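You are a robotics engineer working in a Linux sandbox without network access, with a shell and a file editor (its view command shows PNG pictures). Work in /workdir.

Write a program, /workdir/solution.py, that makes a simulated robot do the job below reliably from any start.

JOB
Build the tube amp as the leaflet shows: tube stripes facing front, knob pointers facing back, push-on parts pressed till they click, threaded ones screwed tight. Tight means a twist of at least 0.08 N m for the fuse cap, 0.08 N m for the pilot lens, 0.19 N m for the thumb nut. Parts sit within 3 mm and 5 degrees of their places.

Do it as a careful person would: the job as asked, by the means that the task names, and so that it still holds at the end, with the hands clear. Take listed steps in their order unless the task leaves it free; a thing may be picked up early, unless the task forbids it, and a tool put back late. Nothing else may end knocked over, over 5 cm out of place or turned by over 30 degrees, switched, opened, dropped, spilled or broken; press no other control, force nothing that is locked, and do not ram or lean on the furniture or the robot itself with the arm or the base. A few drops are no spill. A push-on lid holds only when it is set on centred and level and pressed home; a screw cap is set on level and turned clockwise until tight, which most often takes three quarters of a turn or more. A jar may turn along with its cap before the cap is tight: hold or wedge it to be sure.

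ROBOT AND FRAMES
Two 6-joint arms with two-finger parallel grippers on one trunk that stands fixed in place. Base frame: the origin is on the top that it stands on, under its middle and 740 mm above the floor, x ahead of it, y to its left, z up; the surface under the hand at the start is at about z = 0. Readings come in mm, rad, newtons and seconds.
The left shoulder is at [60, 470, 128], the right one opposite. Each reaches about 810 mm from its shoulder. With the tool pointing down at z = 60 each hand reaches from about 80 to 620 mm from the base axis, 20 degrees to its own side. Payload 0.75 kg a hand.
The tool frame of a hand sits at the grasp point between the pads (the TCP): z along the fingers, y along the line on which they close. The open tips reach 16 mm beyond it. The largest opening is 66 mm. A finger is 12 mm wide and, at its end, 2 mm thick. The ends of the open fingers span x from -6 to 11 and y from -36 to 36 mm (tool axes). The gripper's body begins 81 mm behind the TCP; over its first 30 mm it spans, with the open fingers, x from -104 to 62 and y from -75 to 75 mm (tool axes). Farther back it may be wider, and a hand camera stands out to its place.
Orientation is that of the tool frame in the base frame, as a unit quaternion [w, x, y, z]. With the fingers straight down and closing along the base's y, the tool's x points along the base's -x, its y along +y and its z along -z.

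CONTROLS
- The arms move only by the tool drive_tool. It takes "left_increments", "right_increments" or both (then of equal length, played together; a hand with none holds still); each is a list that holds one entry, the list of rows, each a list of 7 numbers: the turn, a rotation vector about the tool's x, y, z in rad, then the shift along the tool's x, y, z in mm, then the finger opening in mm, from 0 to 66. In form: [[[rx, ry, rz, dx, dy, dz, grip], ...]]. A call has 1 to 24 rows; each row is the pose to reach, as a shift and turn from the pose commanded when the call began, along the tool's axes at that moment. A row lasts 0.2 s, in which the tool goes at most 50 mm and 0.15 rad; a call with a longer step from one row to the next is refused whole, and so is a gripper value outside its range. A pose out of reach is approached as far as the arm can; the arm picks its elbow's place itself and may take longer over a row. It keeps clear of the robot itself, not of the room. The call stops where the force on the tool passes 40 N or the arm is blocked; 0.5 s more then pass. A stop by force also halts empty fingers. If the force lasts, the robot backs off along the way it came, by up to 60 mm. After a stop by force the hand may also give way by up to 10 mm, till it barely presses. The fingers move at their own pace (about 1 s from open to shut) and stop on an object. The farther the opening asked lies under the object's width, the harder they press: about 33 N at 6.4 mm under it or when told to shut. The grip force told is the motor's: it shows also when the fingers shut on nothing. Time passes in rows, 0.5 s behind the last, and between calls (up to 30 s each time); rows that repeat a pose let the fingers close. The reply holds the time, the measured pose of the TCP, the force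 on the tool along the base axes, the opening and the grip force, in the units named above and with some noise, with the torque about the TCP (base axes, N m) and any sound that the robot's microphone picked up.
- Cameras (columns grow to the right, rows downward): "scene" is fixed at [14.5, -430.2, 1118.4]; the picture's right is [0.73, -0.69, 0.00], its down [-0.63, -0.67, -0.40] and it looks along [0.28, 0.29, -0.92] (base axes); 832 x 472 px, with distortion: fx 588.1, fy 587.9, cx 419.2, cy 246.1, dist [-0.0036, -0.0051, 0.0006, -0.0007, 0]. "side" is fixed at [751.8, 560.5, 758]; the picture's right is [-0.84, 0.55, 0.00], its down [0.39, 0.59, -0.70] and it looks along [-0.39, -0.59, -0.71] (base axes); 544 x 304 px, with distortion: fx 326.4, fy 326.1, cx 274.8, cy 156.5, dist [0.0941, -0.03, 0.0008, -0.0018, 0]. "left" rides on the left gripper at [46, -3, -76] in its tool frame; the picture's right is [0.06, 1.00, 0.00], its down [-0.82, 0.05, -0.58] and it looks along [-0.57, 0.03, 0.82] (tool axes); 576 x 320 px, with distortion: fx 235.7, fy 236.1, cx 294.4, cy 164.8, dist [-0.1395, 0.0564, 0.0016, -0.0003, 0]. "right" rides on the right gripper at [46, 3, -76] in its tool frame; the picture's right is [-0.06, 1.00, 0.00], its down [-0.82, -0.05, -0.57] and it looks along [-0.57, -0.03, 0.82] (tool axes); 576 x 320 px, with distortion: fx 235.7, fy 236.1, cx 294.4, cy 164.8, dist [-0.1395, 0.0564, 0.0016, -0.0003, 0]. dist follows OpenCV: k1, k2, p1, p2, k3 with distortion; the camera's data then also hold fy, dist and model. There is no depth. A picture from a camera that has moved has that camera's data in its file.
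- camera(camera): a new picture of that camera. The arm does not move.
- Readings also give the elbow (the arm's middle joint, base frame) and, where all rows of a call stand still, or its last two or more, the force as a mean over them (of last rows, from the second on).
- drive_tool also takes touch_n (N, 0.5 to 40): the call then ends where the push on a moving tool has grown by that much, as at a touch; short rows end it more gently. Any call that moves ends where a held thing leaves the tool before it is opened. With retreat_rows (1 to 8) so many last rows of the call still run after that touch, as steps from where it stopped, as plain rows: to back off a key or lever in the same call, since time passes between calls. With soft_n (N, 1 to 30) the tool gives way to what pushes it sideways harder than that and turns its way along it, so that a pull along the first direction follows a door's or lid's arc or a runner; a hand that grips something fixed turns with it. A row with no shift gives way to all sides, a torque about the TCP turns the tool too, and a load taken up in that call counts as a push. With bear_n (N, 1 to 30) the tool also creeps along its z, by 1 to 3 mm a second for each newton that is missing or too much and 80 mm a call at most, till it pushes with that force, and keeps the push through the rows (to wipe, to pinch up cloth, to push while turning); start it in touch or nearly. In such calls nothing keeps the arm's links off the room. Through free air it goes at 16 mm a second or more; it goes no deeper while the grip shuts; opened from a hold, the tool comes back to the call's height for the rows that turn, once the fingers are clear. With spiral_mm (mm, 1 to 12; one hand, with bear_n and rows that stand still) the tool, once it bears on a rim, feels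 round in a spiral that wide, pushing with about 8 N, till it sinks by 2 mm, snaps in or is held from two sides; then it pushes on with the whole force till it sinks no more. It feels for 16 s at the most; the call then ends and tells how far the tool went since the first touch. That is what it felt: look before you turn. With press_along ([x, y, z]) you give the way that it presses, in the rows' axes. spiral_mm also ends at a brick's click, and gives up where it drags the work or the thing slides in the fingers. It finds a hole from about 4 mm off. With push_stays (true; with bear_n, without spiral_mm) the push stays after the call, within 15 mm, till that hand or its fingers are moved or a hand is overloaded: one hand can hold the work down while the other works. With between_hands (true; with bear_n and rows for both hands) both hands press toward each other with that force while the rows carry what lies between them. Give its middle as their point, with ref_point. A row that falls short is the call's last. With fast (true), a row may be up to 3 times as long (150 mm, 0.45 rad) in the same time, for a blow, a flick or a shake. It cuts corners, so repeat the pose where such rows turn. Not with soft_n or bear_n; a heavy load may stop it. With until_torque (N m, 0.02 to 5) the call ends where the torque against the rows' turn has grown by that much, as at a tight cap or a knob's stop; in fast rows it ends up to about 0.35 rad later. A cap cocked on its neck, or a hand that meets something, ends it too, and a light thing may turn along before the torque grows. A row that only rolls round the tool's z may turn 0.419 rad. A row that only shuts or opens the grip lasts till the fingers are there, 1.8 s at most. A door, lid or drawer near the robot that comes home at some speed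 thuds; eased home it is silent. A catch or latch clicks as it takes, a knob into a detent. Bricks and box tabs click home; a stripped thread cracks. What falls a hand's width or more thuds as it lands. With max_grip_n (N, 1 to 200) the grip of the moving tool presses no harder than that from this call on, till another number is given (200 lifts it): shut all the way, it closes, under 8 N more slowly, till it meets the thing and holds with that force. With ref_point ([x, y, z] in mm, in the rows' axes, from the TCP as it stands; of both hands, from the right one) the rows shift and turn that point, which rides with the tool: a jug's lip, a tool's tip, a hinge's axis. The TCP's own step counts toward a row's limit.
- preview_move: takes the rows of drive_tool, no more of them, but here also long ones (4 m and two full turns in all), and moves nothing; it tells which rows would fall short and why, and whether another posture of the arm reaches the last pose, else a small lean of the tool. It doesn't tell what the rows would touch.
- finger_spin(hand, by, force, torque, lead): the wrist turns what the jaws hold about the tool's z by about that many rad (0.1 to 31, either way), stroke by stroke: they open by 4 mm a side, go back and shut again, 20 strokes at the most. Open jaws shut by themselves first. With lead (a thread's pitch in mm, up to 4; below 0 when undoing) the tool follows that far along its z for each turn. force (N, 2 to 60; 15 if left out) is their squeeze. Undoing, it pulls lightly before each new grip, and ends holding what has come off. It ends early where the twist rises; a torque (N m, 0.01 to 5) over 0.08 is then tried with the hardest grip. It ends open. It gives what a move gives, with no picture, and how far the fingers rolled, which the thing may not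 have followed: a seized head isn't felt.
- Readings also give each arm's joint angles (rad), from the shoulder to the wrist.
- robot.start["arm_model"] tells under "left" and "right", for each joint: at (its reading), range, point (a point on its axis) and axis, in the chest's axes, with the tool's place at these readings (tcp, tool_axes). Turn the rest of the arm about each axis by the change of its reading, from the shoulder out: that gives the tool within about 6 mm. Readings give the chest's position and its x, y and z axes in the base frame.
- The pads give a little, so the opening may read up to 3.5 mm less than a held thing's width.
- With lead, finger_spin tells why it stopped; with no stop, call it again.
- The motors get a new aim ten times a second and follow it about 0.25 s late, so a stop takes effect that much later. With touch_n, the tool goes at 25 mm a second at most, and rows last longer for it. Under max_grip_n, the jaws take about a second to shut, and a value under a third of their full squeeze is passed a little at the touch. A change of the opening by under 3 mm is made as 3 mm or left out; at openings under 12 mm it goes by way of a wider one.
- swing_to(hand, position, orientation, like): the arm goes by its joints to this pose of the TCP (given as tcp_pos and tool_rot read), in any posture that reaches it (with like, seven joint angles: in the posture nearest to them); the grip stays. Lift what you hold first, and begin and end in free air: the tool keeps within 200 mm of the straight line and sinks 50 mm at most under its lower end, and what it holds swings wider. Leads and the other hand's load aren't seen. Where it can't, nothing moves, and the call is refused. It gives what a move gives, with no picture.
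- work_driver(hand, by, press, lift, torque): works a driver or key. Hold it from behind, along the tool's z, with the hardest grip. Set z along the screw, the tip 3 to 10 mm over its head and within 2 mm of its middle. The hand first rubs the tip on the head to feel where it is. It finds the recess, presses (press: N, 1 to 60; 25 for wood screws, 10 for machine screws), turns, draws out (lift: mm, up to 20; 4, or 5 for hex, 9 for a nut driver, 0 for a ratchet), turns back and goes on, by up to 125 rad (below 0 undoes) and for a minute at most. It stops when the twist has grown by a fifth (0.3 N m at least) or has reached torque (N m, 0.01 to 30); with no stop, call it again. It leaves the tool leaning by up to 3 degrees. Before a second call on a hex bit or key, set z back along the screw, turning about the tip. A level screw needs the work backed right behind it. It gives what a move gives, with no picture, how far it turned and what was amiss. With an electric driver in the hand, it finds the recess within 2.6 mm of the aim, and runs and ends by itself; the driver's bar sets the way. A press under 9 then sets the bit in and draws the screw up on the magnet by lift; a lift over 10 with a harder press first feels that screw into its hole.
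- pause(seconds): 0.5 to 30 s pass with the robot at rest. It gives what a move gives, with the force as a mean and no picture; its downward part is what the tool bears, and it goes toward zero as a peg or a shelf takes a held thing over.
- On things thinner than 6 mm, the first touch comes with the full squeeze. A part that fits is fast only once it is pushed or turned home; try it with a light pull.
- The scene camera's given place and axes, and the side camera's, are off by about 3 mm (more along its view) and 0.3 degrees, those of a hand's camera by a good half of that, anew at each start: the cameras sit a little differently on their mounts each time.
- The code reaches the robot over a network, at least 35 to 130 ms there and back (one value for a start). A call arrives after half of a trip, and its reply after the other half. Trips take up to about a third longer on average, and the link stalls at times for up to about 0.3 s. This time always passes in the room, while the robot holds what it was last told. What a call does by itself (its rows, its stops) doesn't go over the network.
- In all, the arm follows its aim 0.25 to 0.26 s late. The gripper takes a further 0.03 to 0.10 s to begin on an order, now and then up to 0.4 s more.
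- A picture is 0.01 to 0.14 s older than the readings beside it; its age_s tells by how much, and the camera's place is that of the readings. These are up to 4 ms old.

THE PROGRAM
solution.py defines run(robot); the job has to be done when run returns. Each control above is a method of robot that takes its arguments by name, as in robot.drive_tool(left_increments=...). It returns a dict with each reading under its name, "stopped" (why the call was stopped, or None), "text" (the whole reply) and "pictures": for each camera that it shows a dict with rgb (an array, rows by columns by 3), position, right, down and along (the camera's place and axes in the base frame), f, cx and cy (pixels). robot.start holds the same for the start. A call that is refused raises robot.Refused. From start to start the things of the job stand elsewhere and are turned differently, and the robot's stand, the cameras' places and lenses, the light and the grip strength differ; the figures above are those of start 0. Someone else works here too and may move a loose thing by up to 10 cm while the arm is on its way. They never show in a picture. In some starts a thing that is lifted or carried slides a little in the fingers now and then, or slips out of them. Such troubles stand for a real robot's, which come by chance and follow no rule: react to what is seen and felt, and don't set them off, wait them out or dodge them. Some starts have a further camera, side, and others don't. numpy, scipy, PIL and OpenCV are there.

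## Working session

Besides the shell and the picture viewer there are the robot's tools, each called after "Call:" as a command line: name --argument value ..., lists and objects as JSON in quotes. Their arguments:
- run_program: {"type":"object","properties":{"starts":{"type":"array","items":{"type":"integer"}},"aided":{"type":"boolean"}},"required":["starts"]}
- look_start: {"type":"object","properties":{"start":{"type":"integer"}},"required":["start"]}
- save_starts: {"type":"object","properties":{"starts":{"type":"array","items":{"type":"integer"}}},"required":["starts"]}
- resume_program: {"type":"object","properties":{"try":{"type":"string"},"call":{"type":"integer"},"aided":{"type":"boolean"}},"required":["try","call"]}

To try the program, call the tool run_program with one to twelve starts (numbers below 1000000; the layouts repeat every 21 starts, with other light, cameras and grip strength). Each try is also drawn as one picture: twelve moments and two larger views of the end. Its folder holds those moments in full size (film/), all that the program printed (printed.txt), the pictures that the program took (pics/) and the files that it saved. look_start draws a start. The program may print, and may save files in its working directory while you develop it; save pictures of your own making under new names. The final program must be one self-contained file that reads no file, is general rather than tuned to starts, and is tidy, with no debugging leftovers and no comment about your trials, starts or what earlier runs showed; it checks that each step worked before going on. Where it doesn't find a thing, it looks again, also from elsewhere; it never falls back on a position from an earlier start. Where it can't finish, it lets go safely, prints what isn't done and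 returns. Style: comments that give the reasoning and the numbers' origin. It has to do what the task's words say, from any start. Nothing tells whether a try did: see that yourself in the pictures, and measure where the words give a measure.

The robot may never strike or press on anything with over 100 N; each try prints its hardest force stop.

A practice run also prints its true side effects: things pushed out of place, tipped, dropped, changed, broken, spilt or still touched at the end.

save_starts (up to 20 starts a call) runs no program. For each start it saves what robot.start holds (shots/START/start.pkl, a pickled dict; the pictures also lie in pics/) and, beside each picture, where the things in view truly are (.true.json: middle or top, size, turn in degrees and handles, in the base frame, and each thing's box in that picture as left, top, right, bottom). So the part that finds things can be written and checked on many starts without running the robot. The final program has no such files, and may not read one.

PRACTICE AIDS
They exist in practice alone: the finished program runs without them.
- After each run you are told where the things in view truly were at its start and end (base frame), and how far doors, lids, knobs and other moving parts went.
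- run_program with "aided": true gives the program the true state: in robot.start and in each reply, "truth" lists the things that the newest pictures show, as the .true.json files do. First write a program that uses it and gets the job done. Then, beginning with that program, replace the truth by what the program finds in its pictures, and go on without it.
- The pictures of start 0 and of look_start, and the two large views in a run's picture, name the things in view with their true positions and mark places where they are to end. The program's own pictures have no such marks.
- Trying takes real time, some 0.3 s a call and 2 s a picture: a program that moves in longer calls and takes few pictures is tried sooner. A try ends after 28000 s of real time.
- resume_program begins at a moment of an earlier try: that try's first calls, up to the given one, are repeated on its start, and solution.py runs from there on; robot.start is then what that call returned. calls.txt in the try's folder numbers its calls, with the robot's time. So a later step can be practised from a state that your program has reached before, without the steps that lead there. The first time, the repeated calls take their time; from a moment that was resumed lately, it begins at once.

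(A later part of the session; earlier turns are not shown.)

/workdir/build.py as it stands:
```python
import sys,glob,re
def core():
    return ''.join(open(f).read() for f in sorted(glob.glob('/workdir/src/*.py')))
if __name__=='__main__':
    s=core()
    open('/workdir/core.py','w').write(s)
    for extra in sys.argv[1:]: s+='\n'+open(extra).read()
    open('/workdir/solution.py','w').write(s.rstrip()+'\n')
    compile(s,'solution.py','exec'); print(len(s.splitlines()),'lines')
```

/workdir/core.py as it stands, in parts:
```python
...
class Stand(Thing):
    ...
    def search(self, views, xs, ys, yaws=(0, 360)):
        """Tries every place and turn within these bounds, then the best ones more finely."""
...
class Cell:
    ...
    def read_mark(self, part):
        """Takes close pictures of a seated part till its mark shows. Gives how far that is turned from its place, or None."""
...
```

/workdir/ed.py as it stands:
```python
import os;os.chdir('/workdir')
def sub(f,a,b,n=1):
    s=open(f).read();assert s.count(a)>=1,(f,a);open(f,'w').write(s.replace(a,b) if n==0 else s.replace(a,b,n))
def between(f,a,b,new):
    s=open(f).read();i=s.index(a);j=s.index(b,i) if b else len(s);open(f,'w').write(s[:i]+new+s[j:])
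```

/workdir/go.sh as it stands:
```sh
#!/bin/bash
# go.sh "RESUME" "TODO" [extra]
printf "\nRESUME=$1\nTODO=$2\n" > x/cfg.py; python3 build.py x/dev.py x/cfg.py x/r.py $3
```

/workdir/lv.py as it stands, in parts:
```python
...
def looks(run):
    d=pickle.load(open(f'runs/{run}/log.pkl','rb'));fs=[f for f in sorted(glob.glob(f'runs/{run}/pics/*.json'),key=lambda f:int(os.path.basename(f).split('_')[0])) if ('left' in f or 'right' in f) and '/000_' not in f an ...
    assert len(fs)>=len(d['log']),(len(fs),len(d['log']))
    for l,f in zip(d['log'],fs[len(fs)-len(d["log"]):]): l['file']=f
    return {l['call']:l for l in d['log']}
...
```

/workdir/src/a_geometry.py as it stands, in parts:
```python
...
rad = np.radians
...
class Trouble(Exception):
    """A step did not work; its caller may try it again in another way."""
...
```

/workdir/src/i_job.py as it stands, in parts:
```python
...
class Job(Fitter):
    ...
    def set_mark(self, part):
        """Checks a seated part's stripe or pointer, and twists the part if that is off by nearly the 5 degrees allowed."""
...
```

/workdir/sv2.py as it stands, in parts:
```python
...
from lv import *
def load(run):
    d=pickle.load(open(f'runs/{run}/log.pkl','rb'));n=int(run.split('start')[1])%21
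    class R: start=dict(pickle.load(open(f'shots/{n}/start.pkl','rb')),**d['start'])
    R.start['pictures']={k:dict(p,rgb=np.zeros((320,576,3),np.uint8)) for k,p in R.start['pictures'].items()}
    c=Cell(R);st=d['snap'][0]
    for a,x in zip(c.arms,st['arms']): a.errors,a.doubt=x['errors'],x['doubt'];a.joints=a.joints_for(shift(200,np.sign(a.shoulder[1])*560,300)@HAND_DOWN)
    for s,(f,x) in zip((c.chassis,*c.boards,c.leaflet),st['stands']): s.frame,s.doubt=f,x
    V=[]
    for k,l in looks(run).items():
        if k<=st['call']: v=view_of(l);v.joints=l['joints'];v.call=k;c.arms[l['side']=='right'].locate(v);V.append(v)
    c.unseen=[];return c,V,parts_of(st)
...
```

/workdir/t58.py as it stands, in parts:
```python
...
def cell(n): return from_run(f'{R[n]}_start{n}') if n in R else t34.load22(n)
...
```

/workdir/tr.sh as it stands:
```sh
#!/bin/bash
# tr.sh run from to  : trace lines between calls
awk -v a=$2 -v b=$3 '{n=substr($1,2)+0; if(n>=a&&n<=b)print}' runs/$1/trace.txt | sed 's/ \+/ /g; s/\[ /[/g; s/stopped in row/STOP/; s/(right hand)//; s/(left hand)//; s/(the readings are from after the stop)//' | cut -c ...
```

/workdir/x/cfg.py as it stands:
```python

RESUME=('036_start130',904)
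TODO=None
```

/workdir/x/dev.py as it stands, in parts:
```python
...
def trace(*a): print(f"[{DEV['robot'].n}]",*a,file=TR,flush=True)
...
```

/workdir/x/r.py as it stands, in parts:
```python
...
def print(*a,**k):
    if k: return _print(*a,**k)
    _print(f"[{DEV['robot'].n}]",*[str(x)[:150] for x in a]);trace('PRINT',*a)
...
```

```bash
cd /workdir && cat > /tmp/e.py <<'EOF'
import sys;sys.path.insert(0,'/workdir')
from ed import *
between('src/i_job.py','''        if part.kind.marked:
            self.set_mark(part)''','''    def screw_in''','''        # Nothing sets a part straight in its socket, nor does it turn once it has clicked: it must come out again.
        if part.kind.marked and abs(self.cell.read_mark(part) or 0) > rad(4):
            raise Trouble(f"the {part.kind.name} faces the wrong way")

''')
EOF
python3 /tmp/e.py
ls runs/036_start141 runs/036_start141/pics 2>/dev/null | head; ./tr.sh 036_start141 700 745 170 | grep -vE "look [lr]|travel"
```

```text
runs/036_start141:
calls.txt
film.png
log.pkl
printed.txt
solution.py
trace.txt
[700] SIGHT True 0.63 moved [0.5 0.1 0. 0.2 0.6 -0.6] TRUE-est [0.1 -2.3 -1. ] tilt 178/1
[701] l lower>settle 2 t1549 p[30.7 82.3 125.3] w26.9 F[0.4 -2. 2.8] Tz0.04/0.15 
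[702] l lower>move_to 7 t1551 p[30.5 82.8 121.9] w26.9 F[-0.4 2.1 6.9] Tz-0.01/0.10 
[703] l lower>sink 6 t1553 p[30.1 83.7 111.9] w26.6 F[3. 1.4 9.1] Tz0.07/-0.18 
[704] l lower>sink 4 t1554 p[30.2 83. 111.5] w26.6 F[0.6 6.6 15.7] Tz-0.03/-0.13 
[704] SET_IN rel[-0.1 -0.3 0.7] tilt0.4 yaw-100
[705] l push_on>press 7 t1556 p[30.1 82.9 111.4] w26.6 F[-6.3 8.7 19.9] Tz-0.15/0.22 
[706] l push_on>press 7 t1558 p[30.2 82.7 111.3] w26.6 F[-7.2 10.3 28.1] Tz-0.13/-0.03 
[707] l push_on>press 5 t1560 p[30. 83.3 110.1] w26.6 F[-7.1 9.5 30.8] Tz-0.13/-0.07 
[708] l push_on>press 4 t1562 p[29.8 83.5 107.1] w27.1 F[0.9 -0.3 33.6] Tz0.00/-0.18 
[709] l push_on>press 4 t1563 p[30.1 84.9 103.4] w26.6 F[0.1 -5.5 33.8] Tz-0.14/0.29 
[710] l press>relax 8 t1565 p[30.2 85.2 103.9] w26.6 F[0.1 1.4 1.3] Tz-0.04/-0.08 
[710] PRESS False rel[0.6 3.4 -7.1] tilt1.4 yaw-100
[711] l open_and_rise>set_fingers 1 t1566 p[30.1 85.2 103.8] w37.7 F[-0.1 1.6 0.9] Tz-0.03/-0.13 
[712] l open_and_rise>move_to 6 t1568 p[30.6 84.7 138.7] w37.7 F[0. -0.8 -6. ] Tz-0.02/0.23 
[713] SIGHT True 0.52 moved [-2.3 0. -2.8 -0.2 -0.5 3.5] rel[-0.1 -0.1 0.1] tilt0.5 yaw-100 TRUE-est [0.3 -0.7 -0.1] tilt 180/0
[713] CHECK_SEATED 0.1 rel[-0.1 -0.1 0.1] tilt0.5 yaw-100 TRUE-est [0.3 -0.7 -0.1] tilt 180/0
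[713] PLAN_PRESS left tilt 0
[715] l press_on_top>move_to 6 t1575 p[30.1 75.9 154.6] w26.6 F[-0.7 0.7 2.9] Tz-0.01/0.00 
[716] l press_on_top>move_to 4 t1576 p[30.1 76.1 141.5] w26.6 F[10.4 -14.8 2.6] Tz0.05/-0.06 
[717] l press_on_top>press 7 t1578 p[29.1 78.6 139.1] w26.6 F[-5.7 7.3 -3.6] Tz-0.07/0.08 
[718] l press>relax 1 t1579 p[29.4 78.2 139.6] w26.6 F[4.4 -7.7 1.9] Tz0.01/-0.02 
[718] PRESS False 
[719] l press_on_top>move_to 3 t1580 p[28.7 78.6 154.5] w26.6 F[-9.2 13.4 -4.9] Tz-0.01/0.02 
[720] l press_on_top>set_fingers 1 t1582 p[29.6 78.5 156.6] w37.7 F[-5.6 9. -3. ] Tz0.01/0.00 
[721] SIGHT True 0.73 moved [7.5 -1.1 -5.8 -0.5 -2.4 -16.8] rel[-0.5 -2.4 -16.7] tilt7.6 yaw-106 TRUE-est [-56.7 6.3 17. ] tilt 0/8
[721] CHECK_SEATED -16.7 rel[-0.5 -2.4 -16.7] tilt7.6 yaw-106 TRUE-est [-56.7 6.3 17. ] tilt 0/8
[721] FILL TROUBLE the capacitor has not gone home
[721] PRINT Trouble: the capacitor has not gone home.
[730] EXAMINE capacitor v2 [60, 0, 100]
[732] EXAMINE capacitor v3 [63, 1, 100]
[732] INSPECT TROUBLE the capacitor@[351. 2. 68.] ax[-77. 64. -4.] 
```

```bash
cd /workdir && ./tr.sh 036_start142 672 722 150 | grep -vE "look [lr]|travel"; ./tr.sh 036_start142 797 806 170; ./tr.sh 036_start130 624 682 170 | grep -vE "look [lr]|travel|  [lr] | [lr] "
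```

```text
[672] l set_in>move_to 2 t1446 p[-24.9 75.9 112.8] w26.4 F[-5.5 5.8 -4.6] Tz0.04/0.13 
[673] l lower>settle 2 t1447 p[-22.9 74.1 112.5] w26.4 F[11. -13. 0.3] Tz0.04/-0.17 
[674] l lower>settle 2 t1448 p[-23.3 76.1 114.3] w26.4 F[10.8 -12.9 -1.5] Tz-0.03/-0.11 
[675] l lower>settle 2 t1449 p[-23.3 76. 117. ] w26.4 F[0.4 -1.9 -5.6] Tz0.01/0.10 
[676] SIGHT True 0.83 moved [2.1 -6. 0. 3.5 1.3 -2.2] TRUE-est [3.1 0.6 4.1] tilt 8/2
[677] l lower>settle 2 t1451 p[-24. 75.9 121.8] w26.4 F[-7.8 9.1 -2.4] Tz-0.04/0.15 
[678] l lower>settle 2 t1452 p[-22.2 74.8 122.5] w26.4 F[-2.4 1.6 1.1] Tz-0.04/-0.07 
[679] l lower>settle 2 t1453 p[-23.4 76.8 118.3] w26.4 F[-1.4 0. 0.8] Tz-0.02/0.04 
[680] l lower>settle 2 t1454 p[-23. 76.8 115.9] w26.4 F[5.1 -7. -1.8] Tz0.01/0.00 
[681] l lower>move_to 5 t1455 p[-22.7 74.9 112.3] w26.4 F[3.5 -4. 4.2] Tz-0.03/-0.15 
[682] l lower>move_to 4 t1457 p[-22.7 74.5 112.3] w26.4 F[0.3 1.5 9.2] Tz-0.06/0.09 
[683] l lower>sink 6 t1459 p[-26.5 74.6 110.8] w26.4 F[2.1 -1.9 20.4] Tz0.01/0.01 
[684] l set_in>relax 2 t1460 p[-27.8 74.5 110.2] w26.4 F[2.4 -2.5 3. ] Tz0.07/-0.05 
[685] l set_in>move_to 3 t1461 p[-28.4 77.1 113.6] w26.4 F[-2.8 2.3 -5.4] Tz0.03/0.17 
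[686] l lower>settle 2 t1462 p[-22.1 75.8 117.7] w26.4 F[-1.8 0.8 -6.2] Tz0.05/0.13 
[687] SIGHT True 0.85 moved [2.6 -12.3 -0.9 7.3 1.4 2.3] TRUE-est [3.2 0.2 4.2] tilt 16/13
[688] l lower>settle 4 t1464 p[-20.1 75.3 118.1] w26.4 F[-9.9 11.5 -1.3] Tz0.02/0.12 
[689] l lower>settle 2 t1465 p[-20. 75.7 118.7] w26.4 F[-6.2 6.2 0.2] Tz0.01/0.12 
[690] l lower>settle 2 t1466 p[-20.9 76.1 116.1] w26.4 F[-1.4 0. 1.5] Tz-0.01/0.05 
[691] l lower>move_to 7 t1468 p[-20.1 75.6 110.6] w26.4 F[9.3 -8.3 11.6] Tz-0.13/-0.24 
[692] l lower>sink 3 t1469 p[-20.5 75.6 110.5] w26.4 F[-1.9 4. 11.1] Tz0.04/0.21 
[693] l sink>feel_for_hole 2 {'bear_n': 8, 'spiral_mm': 3, 'press_along': [0.86, 0.01, 0.52]} t1477 p[-11.1 81.7 110.1] w26.7 F[-10.9 13.6 13.1] Tz-0.
[694] l set_in>relax 1 t1478 p[-10.7 80.9 110.2] w26.4 F[-8.1 9.9 9.6] Tz-0.14/0.05 
[695] l set_in>move_to 3 t1479 p[-10.7 79.4 111.6] w26.4 F[-12. 8.3 -3.9] Tz-0.05/0.28 
[696] l lower>settle 2 t1480 p[-17.6 76.3 110.9] w26.4 F[-10.2 11. 0.1] Tz-0.03/0.14 
[697] l lower>settle 2 t1481 p[-20. 77.3 111.4] w26.4 F[4.1 -4.7 -5.1] Tz-0.04/0.08 
[698] l lower>settle 2 t1482 p[-21.4 76.3 113.1] w26.4 F[0.3 2.1 -6.5] Tz0.00/-0.10 
[699] l lower>settle 2 t1483 p[-20.2 75.7 117.3] w26.4 F[11.3 -14.2 -1.1] Tz-0.02/-0.15 
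[700] SIGHT True 0.85 moved [1.7 -2.9 0.2 -0. 0.2 2.8] TRUE-est [3.5 0. 0.1] tilt 1/1
[701] l lower>settle 2 t1485 p[-20.7 76.2 115.8] w26.4 F[4.1 -3.4 1.9] Tz-0.04/-0.18 
[702] l lower>settle 2 t1486 p[-21.8 76.1 115.6] w26.4 F[-4.8 6.8 0.8] Tz0.04/-0.01 
[703] l lower>settle 2 t1487 p[-21.8 75.8 111. ] w26.4 F[-11.1 12.3 0. ] Tz0.04/0.09 
[704] l lower>move_to 6 t1489 p[-21.3 75.8 110.3] w26.4 F[-9.2 11.3 6.2] Tz-0.14/0.14 
[705] l lower>sink 4 t1490 p[-25.2 74.3 107.9] w26.7 F[3.1 -2.2 15.6] Tz-0.23/-0.18 
[706] l set_in>relax 2 t1491 p[-25.5 74.1 107.8] w26.7 F[-1.5 4. 1.9] Tz-0.04/-0.10 
[707] l set_in>move_to 2 t1492 p[-25.6 73.7 109. ] w26.7 F[-3.8 4.8 -3.9] Tz0.03/0.11 
[707] SET_IN TROUBLE the capacitor does not go into its place
[707] FILL TROUBLE the capacitor does not go into its place
[707] PRINT Trouble: the capacitor does not go into its place.
[708] l empty_hands>relax 1 t1493 p[-25.2 73.4 109. ] w26.7 F[2.3 -1.9 -1.1] Tz-0.01/-0.10 
[709] l empty_hands>move_to 3 t1494 p[-25.2 73.2 116.9] w26.7 F[0.5 -0.5 -6.3] Tz0.00/0.12 
[712] SIGHT True 0.94 moved [-4. 5.8 0.6 2.2 1.4 3.3] TRUE-est [3.3 -1.6 1.4] tilt 97/92
[713] l set_in>move_to 3 t1505 p[196.5 274.7 31.2] w26.7 F[4.3 -0.5 3.4] Tz0.02/-0.09 
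[714] l set_in>move_to 4 t1507 p[196.8 273.4 28.6] w26.7 F[1.8 -1.1 7.1] Tz-0.06/-0.06 
[714] SET_IN rel[-1.3 -0.7 -0.8] tilt0.3 yaw-0
[715] l open_and_rise>set_fingers 1 t1508 p[196.9 273.4 28.3] w37.5 F[4.4 -1.6 1. ] Tz-0.06/-0.03 
[716] l open_and_rise>move_to 5 t1510 p[195.2 275.1 55. ] w37.5 F[-2.1 -0.2 -6.1] Tz0.07/0.05 
[718] SEAT 11 capacitor
[797] look l tracked
[797] SIGHT True 0.55 moved [7.3 -2.9 0.6 1.7 5.7 2.9] TRUE-est [6.3 5.9 5.2] tilt 19/8
[798] l lower>settle 3 t1712 p[38.1 82.1 135.9] w26.4 F[1.1 -1.8 3.7] Tz-0.01/0.13 
[799] l lower>settle 2 t1713 p[38.2 82.6 130.8] w26.4 F[-0.4 -0.6 3. ] Tz-0.03/-0.07 
[800] l lower>move_to 6 t1715 p[38.8 81.8 128. ] w26.4 F[1.7 -0.2 6.7] Tz0.11/-0.10 
[801] l lower>sink 6 t1716 p[38.7 81.9 127.9] w26.4 F[7.3 -6.7 14.3] Tz0.47/-0.28 
[802] l sink>feel_for_hole 2 {'bear_n': 8, 'spiral_mm': 4, 'press_along': [-0.91, 0.05, 0.42]} t1733 p[33.9 85.8 124.3] w26.4 F[-8.2 8.6 12.7] Tz-0.23/0.16 the left tool 
[803] l lower>move_to 4 t1735 p[34.1 84.8 123.8] w26.4 F[4.1 -1.5 1.3] Tz-0.06/0.14 STOP 4 : the force on the tool passed its limit at 40 N 
[803] SET_IN TROUBLE the left arm was stopped: STOP 4 : the force on the tool passed its limit at 40 N ; the commanded pose is now the measured one
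[803] FILL TROUBLE the left arm was stopped: STOP 4 : the force on the tool passed its limit at 40 N ; the commanded pose is now the measured one
[803] PRINT Trouble: the left arm was stopped: STOP 4 : the force on the tool passed its limit at 40 N ; the commanded pose is now the measured one.
[804] l empty_hands>relax 1 t1735 p[34.1 84.8 123.8] w26.4 F[2.6 -1.6 -2.8] Tz-0.05/-0.03 
[805] l empty_hands>move_to 3 t1737 p[33.8 85.3 137.4] w26.4 F[-1.9 0.6 -7.6] Tz-0.03/0.23 
[806] l set_in>travel 20 t1741 p[167.3 280.3 127.4] w26.4 F[9.9 -6.9 0.2] Tz-0.04/0.02 
[624] SIGHT True 0.92 moved [-0.1 0.1 1.9 -0.3 0.8 1.9] rel[0. -0. 0.4] tilt0.1 yaw-80 TRUE-est [-1.2 -0.6 -0.4] tilt 0/0
[624] CHECK_SEATED 0.4 rel[0. -0. 0.4] tilt0.1 yaw-80 TRUE-est [-1.2 -0.6 -0.4] tilt 0/0
[624] SEAT 10 shield
[630] EXAMINE shield v2 [144, 7, 100]
[630] INSPECT shield@[373. 249. 24.] ax[55. -84. 0.] TRUE-est [-3.6 0.4 -0.6] tilt 90/90
[630] PLAN shield left cost 4.1 tilt 36/60 at [-2. 0.8 51.2] to seat stroke 0.0
[632] SIGHT False 0.00 moved [0. 0. 0. 0. 0. 0.] TRUE-est [-3.6 0.4 -0.6] tilt 90/90
[632] FILL TROUBLE the shield does not show under the hand
[632] PRINT Trouble: the shield does not show under the hand.
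[635] SEAT 10 shield
[640] EXAMINE shield v2 [155, 13, 100]
[640] INSPECT shield@[372. 248. 23.] ax[54. -84. 0.] TRUE-est [-3.3 0.8 0.4] tilt 90/90
[640] PLAN shield left cost 3.2 tilt 15/15 at [-2.4 -0.2 49.4] to [111.5 -89.2 14.8] stroke 0.0
[643] SIGHT True 0.97 moved [-0.1 -0.1 -0. 1.1 -0. 0.5] TRUE-est [-4.4 0.9 0.2] tilt 90/90
[650] SIGHT True 0.92 moved [0.5 -0.3 0.1 1.1 2.2 2.1] TRUE-est [-0. -0.2 0.7] tilt 91/91
[652] SET_IN rel[0.6 1. 0.1] tilt0.4 yaw-5
[661] EXAMINE shield v2 [148, 4, 100]
[663] EXAMINE shield v3 [149, 6, 100]
[663] INSPECT shield@[100. -118. 14.] ax[-52. -85. -0.] TRUE-est [-1. -1.5 1.2] tilt 90/90
[663] PLAN shield right cost 1.5 tilt 45/45 at [-1.8 -0.1 41.8] to seat stroke 0.2
[668] SIGHT False 0.13 moved [0. 0. 0. 0. 0. 0.] 
[668] FILL TROUBLE the shield does not show under the hand
[668] PRINT Trouble: the shield does not show under the hand.
[672] SEAT 10 shield
[677] EXAMINE shield v2 [38, 0, 100]
[679] EXAMINE shield v3 [38, 0, 100]
[679] INSPECT TROUBLE the shield@[107. -115. 48.] ax[9. -13. -99.] 
[679] FILL TROUBLE the shield is not where it seemed to be
[679] PRINT Trouble: the shield is not where it seemed to be.
```

```bash
cd /workdir && ./tr.sh 036_start141 640 800 170 | grep -E "INSPECT|EXAMINE|PLAN|SEAT|PRINT|FIND|SET_IN"; python3 - <<'EOF'
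import re,glob
for f in sorted(glob.glob('runs/03[2-9]*/trace.txt')):
    ex=None
    for l in open(f):
        m=re.search(r'EXAMINE (.*) v(\d) \[(.*)\]',l)
        if m: ex=m
        m=re.search(r'\[(\d+)\] INSPECT (?!TROUBLE)(.*)@.*tilt (\d+)/(\d+)',l)
        if m and abs(int(m[3])-int(m[4]))>20: print(f[5:-10],m[1],m[2],m[3],m[4],ex[2],ex[3])
EOF
```

```text
[649] SET_IN rel[-0.2 0.4 0.9] tilt0.3 yaw30
[656] CHECK_SEATED 0.2 rel[-0.1 -0.2 0.2] tilt0.6 yaw30 TRUE-est [0.3 -0.5 -0.2] tilt 0/1
[656] SEAT 12 capacitor
[661] EXAMINE capacitor v2 [152, 10, 100]
[661] INSPECT capacitor@[365. 322. 22.] ax[-54. -84. -0.] TRUE-est [2.1 -1. -0.2] tilt 90/90
[661] PLAN capacitor left cost 3.1 tilt 15/15 at [-2.4 0.1 37.4] to [416. 166. 22.] stroke 0.0
[674] SET_IN rel[-0.6 -0.4 0.2] tilt0.2 yaw3
[681] EXAMINE capacitor v2 [154, 5, 100]
[684] EXAMINE capacitor v3 [160, 2, 100]
[686] EXAMINE capacitor v4 [155, 1, 100]
[686] INSPECT capacitor@[412. 202. 23.] ax[-0. -100. -0.] TRUE-est [0.4 -2. -0.5] tilt 90/90
[686] PLAN capacitor left cost 2.2 tilt 30/60 at [-2.2 0. 53.2] to seat stroke 0.2
[704] SET_IN rel[-0.1 -0.3 0.7] tilt0.4 yaw-100
[713] CHECK_SEATED 0.1 rel[-0.1 -0.1 0.1] tilt0.5 yaw-100 TRUE-est [0.3 -0.7 -0.1] tilt 180/0
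[713] PLAN_PRESS left tilt 0
[721] CHECK_SEATED -16.7 rel[-0.5 -2.4 -16.7] tilt7.6 yaw-106 TRUE-est [-56.7 6.3 17. ] tilt 0/8
[721] PRINT Trouble: the capacitor has not gone home.
[730] EXAMINE capacitor v2 [60, 0, 100]
[732] EXAMINE capacitor v3 [63, 1, 100]
[732] INSPECT TROUBLE the capacitor@[351. 2. 68.] ax[-77. 64. -4.] 
[750] FIND_PARTS missing [] capacitor@[453. 82. 12.] ax[79. 61. -3.]
[757] EXAMINE capacitor v2 [166, 6, 100]
[757] INSPECT capacitor@[450. 81. 15.] ax[-78. -62. 0.] TRUE-est [0.7 -1.7 -0.6] tilt 90/90
[757] SEAT 12 capacitor
[762] EXAMINE capacitor v2 [161, 8, 100]
[762] INSPECT capacitor@[449. 81. 15.] ax[-78. -63. 0.] TRUE-est [1. -1.4 -0.5] tilt 90/90
[762] PLAN capacitor left cost 3.5 tilt 18/15 at [-2.4 -0.4 37.4] to [416. 166. 22.] stroke 0.0
[776] SET_IN rel[-0.2 -0.7 0.2] tilt0.2 yaw-10
[783] EXAMINE capacitor v2 [158, 11, 100]
[783] INSPECT capacitor@[419. 203. 22.] ax[-0. 100. -0.] TRUE-est [1.1 -2.3 -0.3] tilt 90/90
[783] PLAN capacitor left cost 1.5 tilt 45/45 at [-1.8 -0.1 65.8] to seat stroke 0.7
[797] SET_IN rel[-1.3 -1.4 1.6] tilt0.6 yaw-119
```

```bash
cd /workdir && ./tr.sh 036_start142 640 900 170 | grep -E "INSPECT|EXAMINE|PLAN|SEAT|PRINT|FIND|SET_IN|SIGHT|PRESS"
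```

```text
[640] SET_IN rel[-0.1 0.1 2.4] tilt0.2 yaw-110
[642] PRESS True rel[-0.1 -0.6 1.3] tilt0.3 yaw-110
[645] SIGHT True 0.90 moved [-0.2 0.1 6.7 0.2 0.1 -0.6] rel[0.1 -0.1 1.1] tilt0.1 yaw-110 TRUE-est [-0.4 -0.9 -1.1] tilt 0/0
[645] CHECK_SEATED 1.1 rel[0.1 -0.1 1.1] tilt0.1 yaw-110 TRUE-est [-0.4 -0.9 -1.1] tilt 0/0
[645] SEAT 11 capacitor
[651] EXAMINE capacitor v2 [163, 14, 100]
[651] INSPECT capacitor@[429. 254. 22.] ax[79. 62. 0.] TRUE-est [2.5 -2.7 0.4] tilt 90/90
[651] PLAN capacitor left cost 1.5 tilt 45/45 at [-1.8 0. 39.8] to seat stroke 0.3
[654] SIGHT True 0.68 moved [1. -1.2 0.3 -2.3 -1.9 -4.4] TRUE-est [3.4 -2.3 0.9] tilt 90/90
[661] SIGHT True 0.81 moved [0.9 -2.3 0. 1.8 0.2 0.4] TRUE-est [2.6 -0.2 1. ] tilt 1/2
[666] SIGHT True 0.80 moved [-0.6 1.5 0. -2.3 -1.2 0.1] TRUE-est [3.6 0.9 0.7] tilt 1/2
[676] SIGHT True 0.83 moved [2.1 -6. 0. 3.5 1.3 -2.2] TRUE-est [3.1 0.6 4.1] tilt 8/2
[687] SIGHT True 0.85 moved [2.6 -12.3 -0.9 7.3 1.4 2.3] TRUE-est [3.2 0.2 4.2] tilt 16/13
[700] SIGHT True 0.85 moved [1.7 -2.9 0.2 -0. 0.2 2.8] TRUE-est [3.5 0. 0.1] tilt 1/1
[707] SET_IN TROUBLE the capacitor does not go into its place
[707] PRINT Trouble: the capacitor does not go into its place.
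[712] SIGHT True 0.94 moved [-4. 5.8 0.6 2.2 1.4 3.3] TRUE-est [3.3 -1.6 1.4] tilt 97/92
[714] SET_IN rel[-1.3 -0.7 -0.8] tilt0.3 yaw-0
[718] SEAT 11 capacitor
[724] EXAMINE capacitor v2 [156, 11, 100]
[724] INSPECT capacitor@[430. 252. 21.] ax[77. 64. -0.] TRUE-est [2. -1.9 0.6] tilt 90/90
[724] PLAN capacitor left cost 1.5 tilt 45/45 at [-1.7 -0.4 53.8] to seat stroke 2.6
[726] SIGHT True 0.97 moved [-5.4 -0.5 0.1 0.1 0. 0.8] TRUE-est [1.5 -2.3 0.9] tilt 90/92
[733] SIGHT True 0.73 moved [1.3 0.8 0. -0.3 1.6 -1.5] TRUE-est [0.6 -0.1 -0.6] tilt 1/1
[735] SIGHT True 0.71 moved [0.7 0.3 -0. 1.1 0.1 -1.5] TRUE-est [0.2 -0.3 -0.5] tilt 1/0
[739] SET_IN rel[-0.4 -0.1 1.6] tilt0.2 yaw-50
[742] PRESS True rel[0.9 -0.8 0.4] tilt0.3 yaw-50
[745] SIGHT True 0.73 moved [1.2 1.5 -5.1 0.4 0.1 -1.7] rel[0.2 -0.2 1.2] tilt0.9 yaw-50 TRUE-est [-0.8 -0.4 -1.1] tilt 0/1
[745] CHECK_SEATED 1.2 rel[0.2 -0.2 1.2] tilt0.9 yaw-50 TRUE-est [-0.8 -0.4 -1.1] tilt 0/1
[745] SEAT 12 capacitor
[749] EXAMINE capacitor v2 [156, 3, 100]
[752] EXAMINE capacitor v3 [154, 6, 100]
[752] INSPECT capacitor@[460. 339. 22.] ax[-99. -14. 0.] TRUE-est [1.8 -2.3 0.5] tilt 90/90
[752] PLAN capacitor left cost 2.2 tilt 30/60 at [-2.2 -0. 65.2] to seat stroke 0.3
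[755] SIGHT True 0.79 moved [6.8 0.4 -0.2 1.6 0.2 -0.2] TRUE-est [1.3 -2.5 0.7] tilt 90/91
[763] SIGHT True 0.68 moved [-7.9 0.8 0.4 -1.2 -8.7 -0.1] TRUE-est [2.2 1.2 0.2] tilt 4/2
[765] SIGHT True 0.65 moved [-5.1 2. 0.2 -2.3 -5.1 -0.8] TRUE-est [2.6 1. 0.3] tilt 3/0
[776] SIGHT True 0.65 moved [-0.8 1.8 -0. -1.6 -0.1 2.8] TRUE-est [3.3 3.4 4.2] tilt 7/1
[785] SIGHT True 0.55 moved [6.6 -4.1 -0. 4.8 7.8 2.9] TRUE-est [5.5 5.9 2.8] tilt 16/1
[797] SIGHT True 0.55 moved [7.3 -2.9 0.6 1.7 5.7 2.9] TRUE-est [6.3 5.9 5.2] tilt 19/8
[803] SET_IN TROUBLE the left arm was stopped: STOP 4 : the force on the tool passed its limit at 40 N ; the commanded pose is now the measured one
[803] PRINT Trouble: the left arm was stopped: STOP 4 : the force on the tool passed its limit at 40 N ; the commanded pose is now the measured one.
[808] SIGHT True 0.66 moved [1.2 -8.9 -1.8 -2. -3.2 12.9] TRUE-est [-1.5 -3.4 1.8] tilt 104/99
[810] SET_IN rel[-1.4 1. -1.2] tilt0.5 yaw0
[814] SEAT 12 capacitor
[819] EXAMINE capacitor v2 [154, 11, 100]
[819] INSPECT capacitor@[459. 340. 21.] ax[-99. -12. -0.] TRUE-est [2.1 -2.2 0.5] tilt 90/90
[819] PLAN capacitor left cost 2.8 tilt 45/45 at [-1.7 0.3 53.8] to seat stroke 1.0
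[822] SIGHT True 0.73 moved [0.2 -0.8 -0.1 2.4 0.1 -0.4] TRUE-est [1.2 -2.2 0.8] tilt 90/91
[830] SIGHT True 0.62 moved [0.4 1.8 -0. -3.2 3.9 2.2] TRUE-est [0. -0.2 1. ] tilt 1/1
[832] SIGHT True 0.63 moved [-1.2 1. -0. -1.9 1.5 2.3] TRUE-est [0.7 -0.1 1.2] tilt 1/1
[838] SET_IN rel[-1. -0.6 -0.5] tilt0.1 yaw-80
[841] PRESS True rel[-1.1 -0.4 -1.7] tilt0.4 yaw-80
[844] SIGHT True 0.67 moved [4.3 0.3 -0.3 -0.3 4.4 -2.2] rel[-0. -0.1 -0.3] tilt0.4 yaw-80 TRUE-est [0.3 -0.6 0.3] tilt 0/0
[844] CHECK_SEATED -0.3 rel[-0. -0.1 -0.3] tilt0.4 yaw-80 TRUE-est [0.3 -0.6 0.3] tilt 0/0
[844] SEAT 13 power tube
[849] EXAMINE power tube v2 [132, 28, 0]
[852] EXAMINE power tube v3 [136, 31, 0]
[855] EXAMINE power tube v4 [133, 37, 0]
[858] EXAMINE power tube v5 [137, 45, 64]
[858] INSPECT power tube@[303. 194. 70.] ax[0. 0. 100.] TRUE-est [1.3 -0.8 -0.6] tilt 0/0 yaw -3
[858] PLAN power tube left cost 0.2 tilt 15/15 at [-0.5 -0.4 55.6] to seat stroke 0.5
[863] SIGHT True 0.63 moved [-2.1 -0. 0. 0. -1.5 -0.8] TRUE-est [1.1 -0.7 -0.6] tilt 0/2 yaw -3
[870] SIGHT True 0.65 moved [-0.9 0.1 -0. 0.3 -1. 0.2] TRUE-est [0.3 0.3 0.4] tilt 1/1 yaw -3
[872] SIGHT True 0.58 moved [0.7 -0.6 -0. 0.5 0.3 0.5] TRUE-est [0.2 -0.4 0.2] tilt 1/1 yaw -3
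[880] SET_IN rel[-0.8 -1.8 -0.5] tilt0.6 yaw0
[883] SIGHT True 0.61 moved [3.5 -0.5 -2.8 -0.7 2. -4.1] rel[0.1 0. -0.3] tilt0.6 yaw0 TRUE-est [0.1 0.1 -0.2] tilt 0/1 yaw -3
[883] CHECK_SEATED -0.3 rel[0.1 0. -0.3] tilt0.6 yaw0 TRUE-est [0.1 0.1 -0.2] tilt 0/1 yaw -3
[883] SEAT 14 power tube
[889] EXAMINE power tube v2 [136, 25, 0]
[892] EXAMINE power tube v3 [138, 27, 0]
[895] EXAMINE power tube v4 [138, 43, 0]
[897] EXAMINE power tube v5 [135, 42, 0]
[897] INSPECT power tube@[303. 256. 69.] ax[-0. 0. 100.] TRUE-est [1.7 -1.2 0. ] tilt 0/0 yaw -59
[897] PLAN power tube left cost 4.5 tilt 0/0 at [0. -0. 55.5] to [307.2 189.7 7.8] stroke 0.0
[900] SIGHT True 0.62 moved [4. 0.1 0.1 -0.2 5.7 1. ] TRUE-est [2. -3.6 -0.1] tilt 0/2 yaw -59
```

```bash
cd /workdir && ./go.sh None None && python3 fake.py 119 && df -h /workdir | tail -1 && free -m | head -2
```

```text
2395 linesTraceback (most recent call last):
  File "/workdir/fake.py", line 44, in <module>
    j,r=fake(n);t=time.process_time();out=[]
        ~~~~^^^
  File "/workdir/fake.py", line 32, in fake
    c,_,c.parts=sv2.load(f'035_start{n}');n%=21;[setattr(p,'seat',None) or setattr(p,'shape',p.kind.shape) for p in c.parts];r=Fake(n,c);j=Job(r);r.job=j;e=j.cell;e.unseen=[];e.parts=c.parts
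                ~~~~~~~~^^^^^^^^^^^^^^^^^
  File "/workdir/sv2.py", line 11, in load
    for k,l in looks(run).items():
               ~~~~~^^^^^
  File "/workdir/lv.py", line 8, in looks
    assert len(fs)>=len(d['log']),(len(fs),len(d['log']))
           ^^^^^^^^^^^^^^^^^^^^^^
AssertionError: (0, 236)
```

```bash
cd /workdir && python3 - <<'EOF'
from ed import *
sub('sv2.py','def load(run):','def load(run,pics=True):')
sub('sv2.py','for k,l in looks(run).items():','for k,l in (looks(run) if pics else {}).items():')
sub('fake.py',"sv2.load(f'035_start{n}')","sv2.load(f'035_start{n}',False)")
EOF
python3 fake.py 119 && df -h /workdir | tail -1 && free -m | head -2; ls shots | head -40 | tr '\n' ' '; ls shots/4
```

```text
119
   73s calls 706 rows 5860 pics 175
/dev/vda        252G  2.3G   79G   3% /
               total        used        free      shared  buff/cache   available
Mem:            3984         339        3495          13         371        3645
0 1 10 11 12 13 14 15 16 17 18 19 2 20 21 22 23 25 3 4 42 44 46 5 6 7 8 9 pics
start.pkl
```

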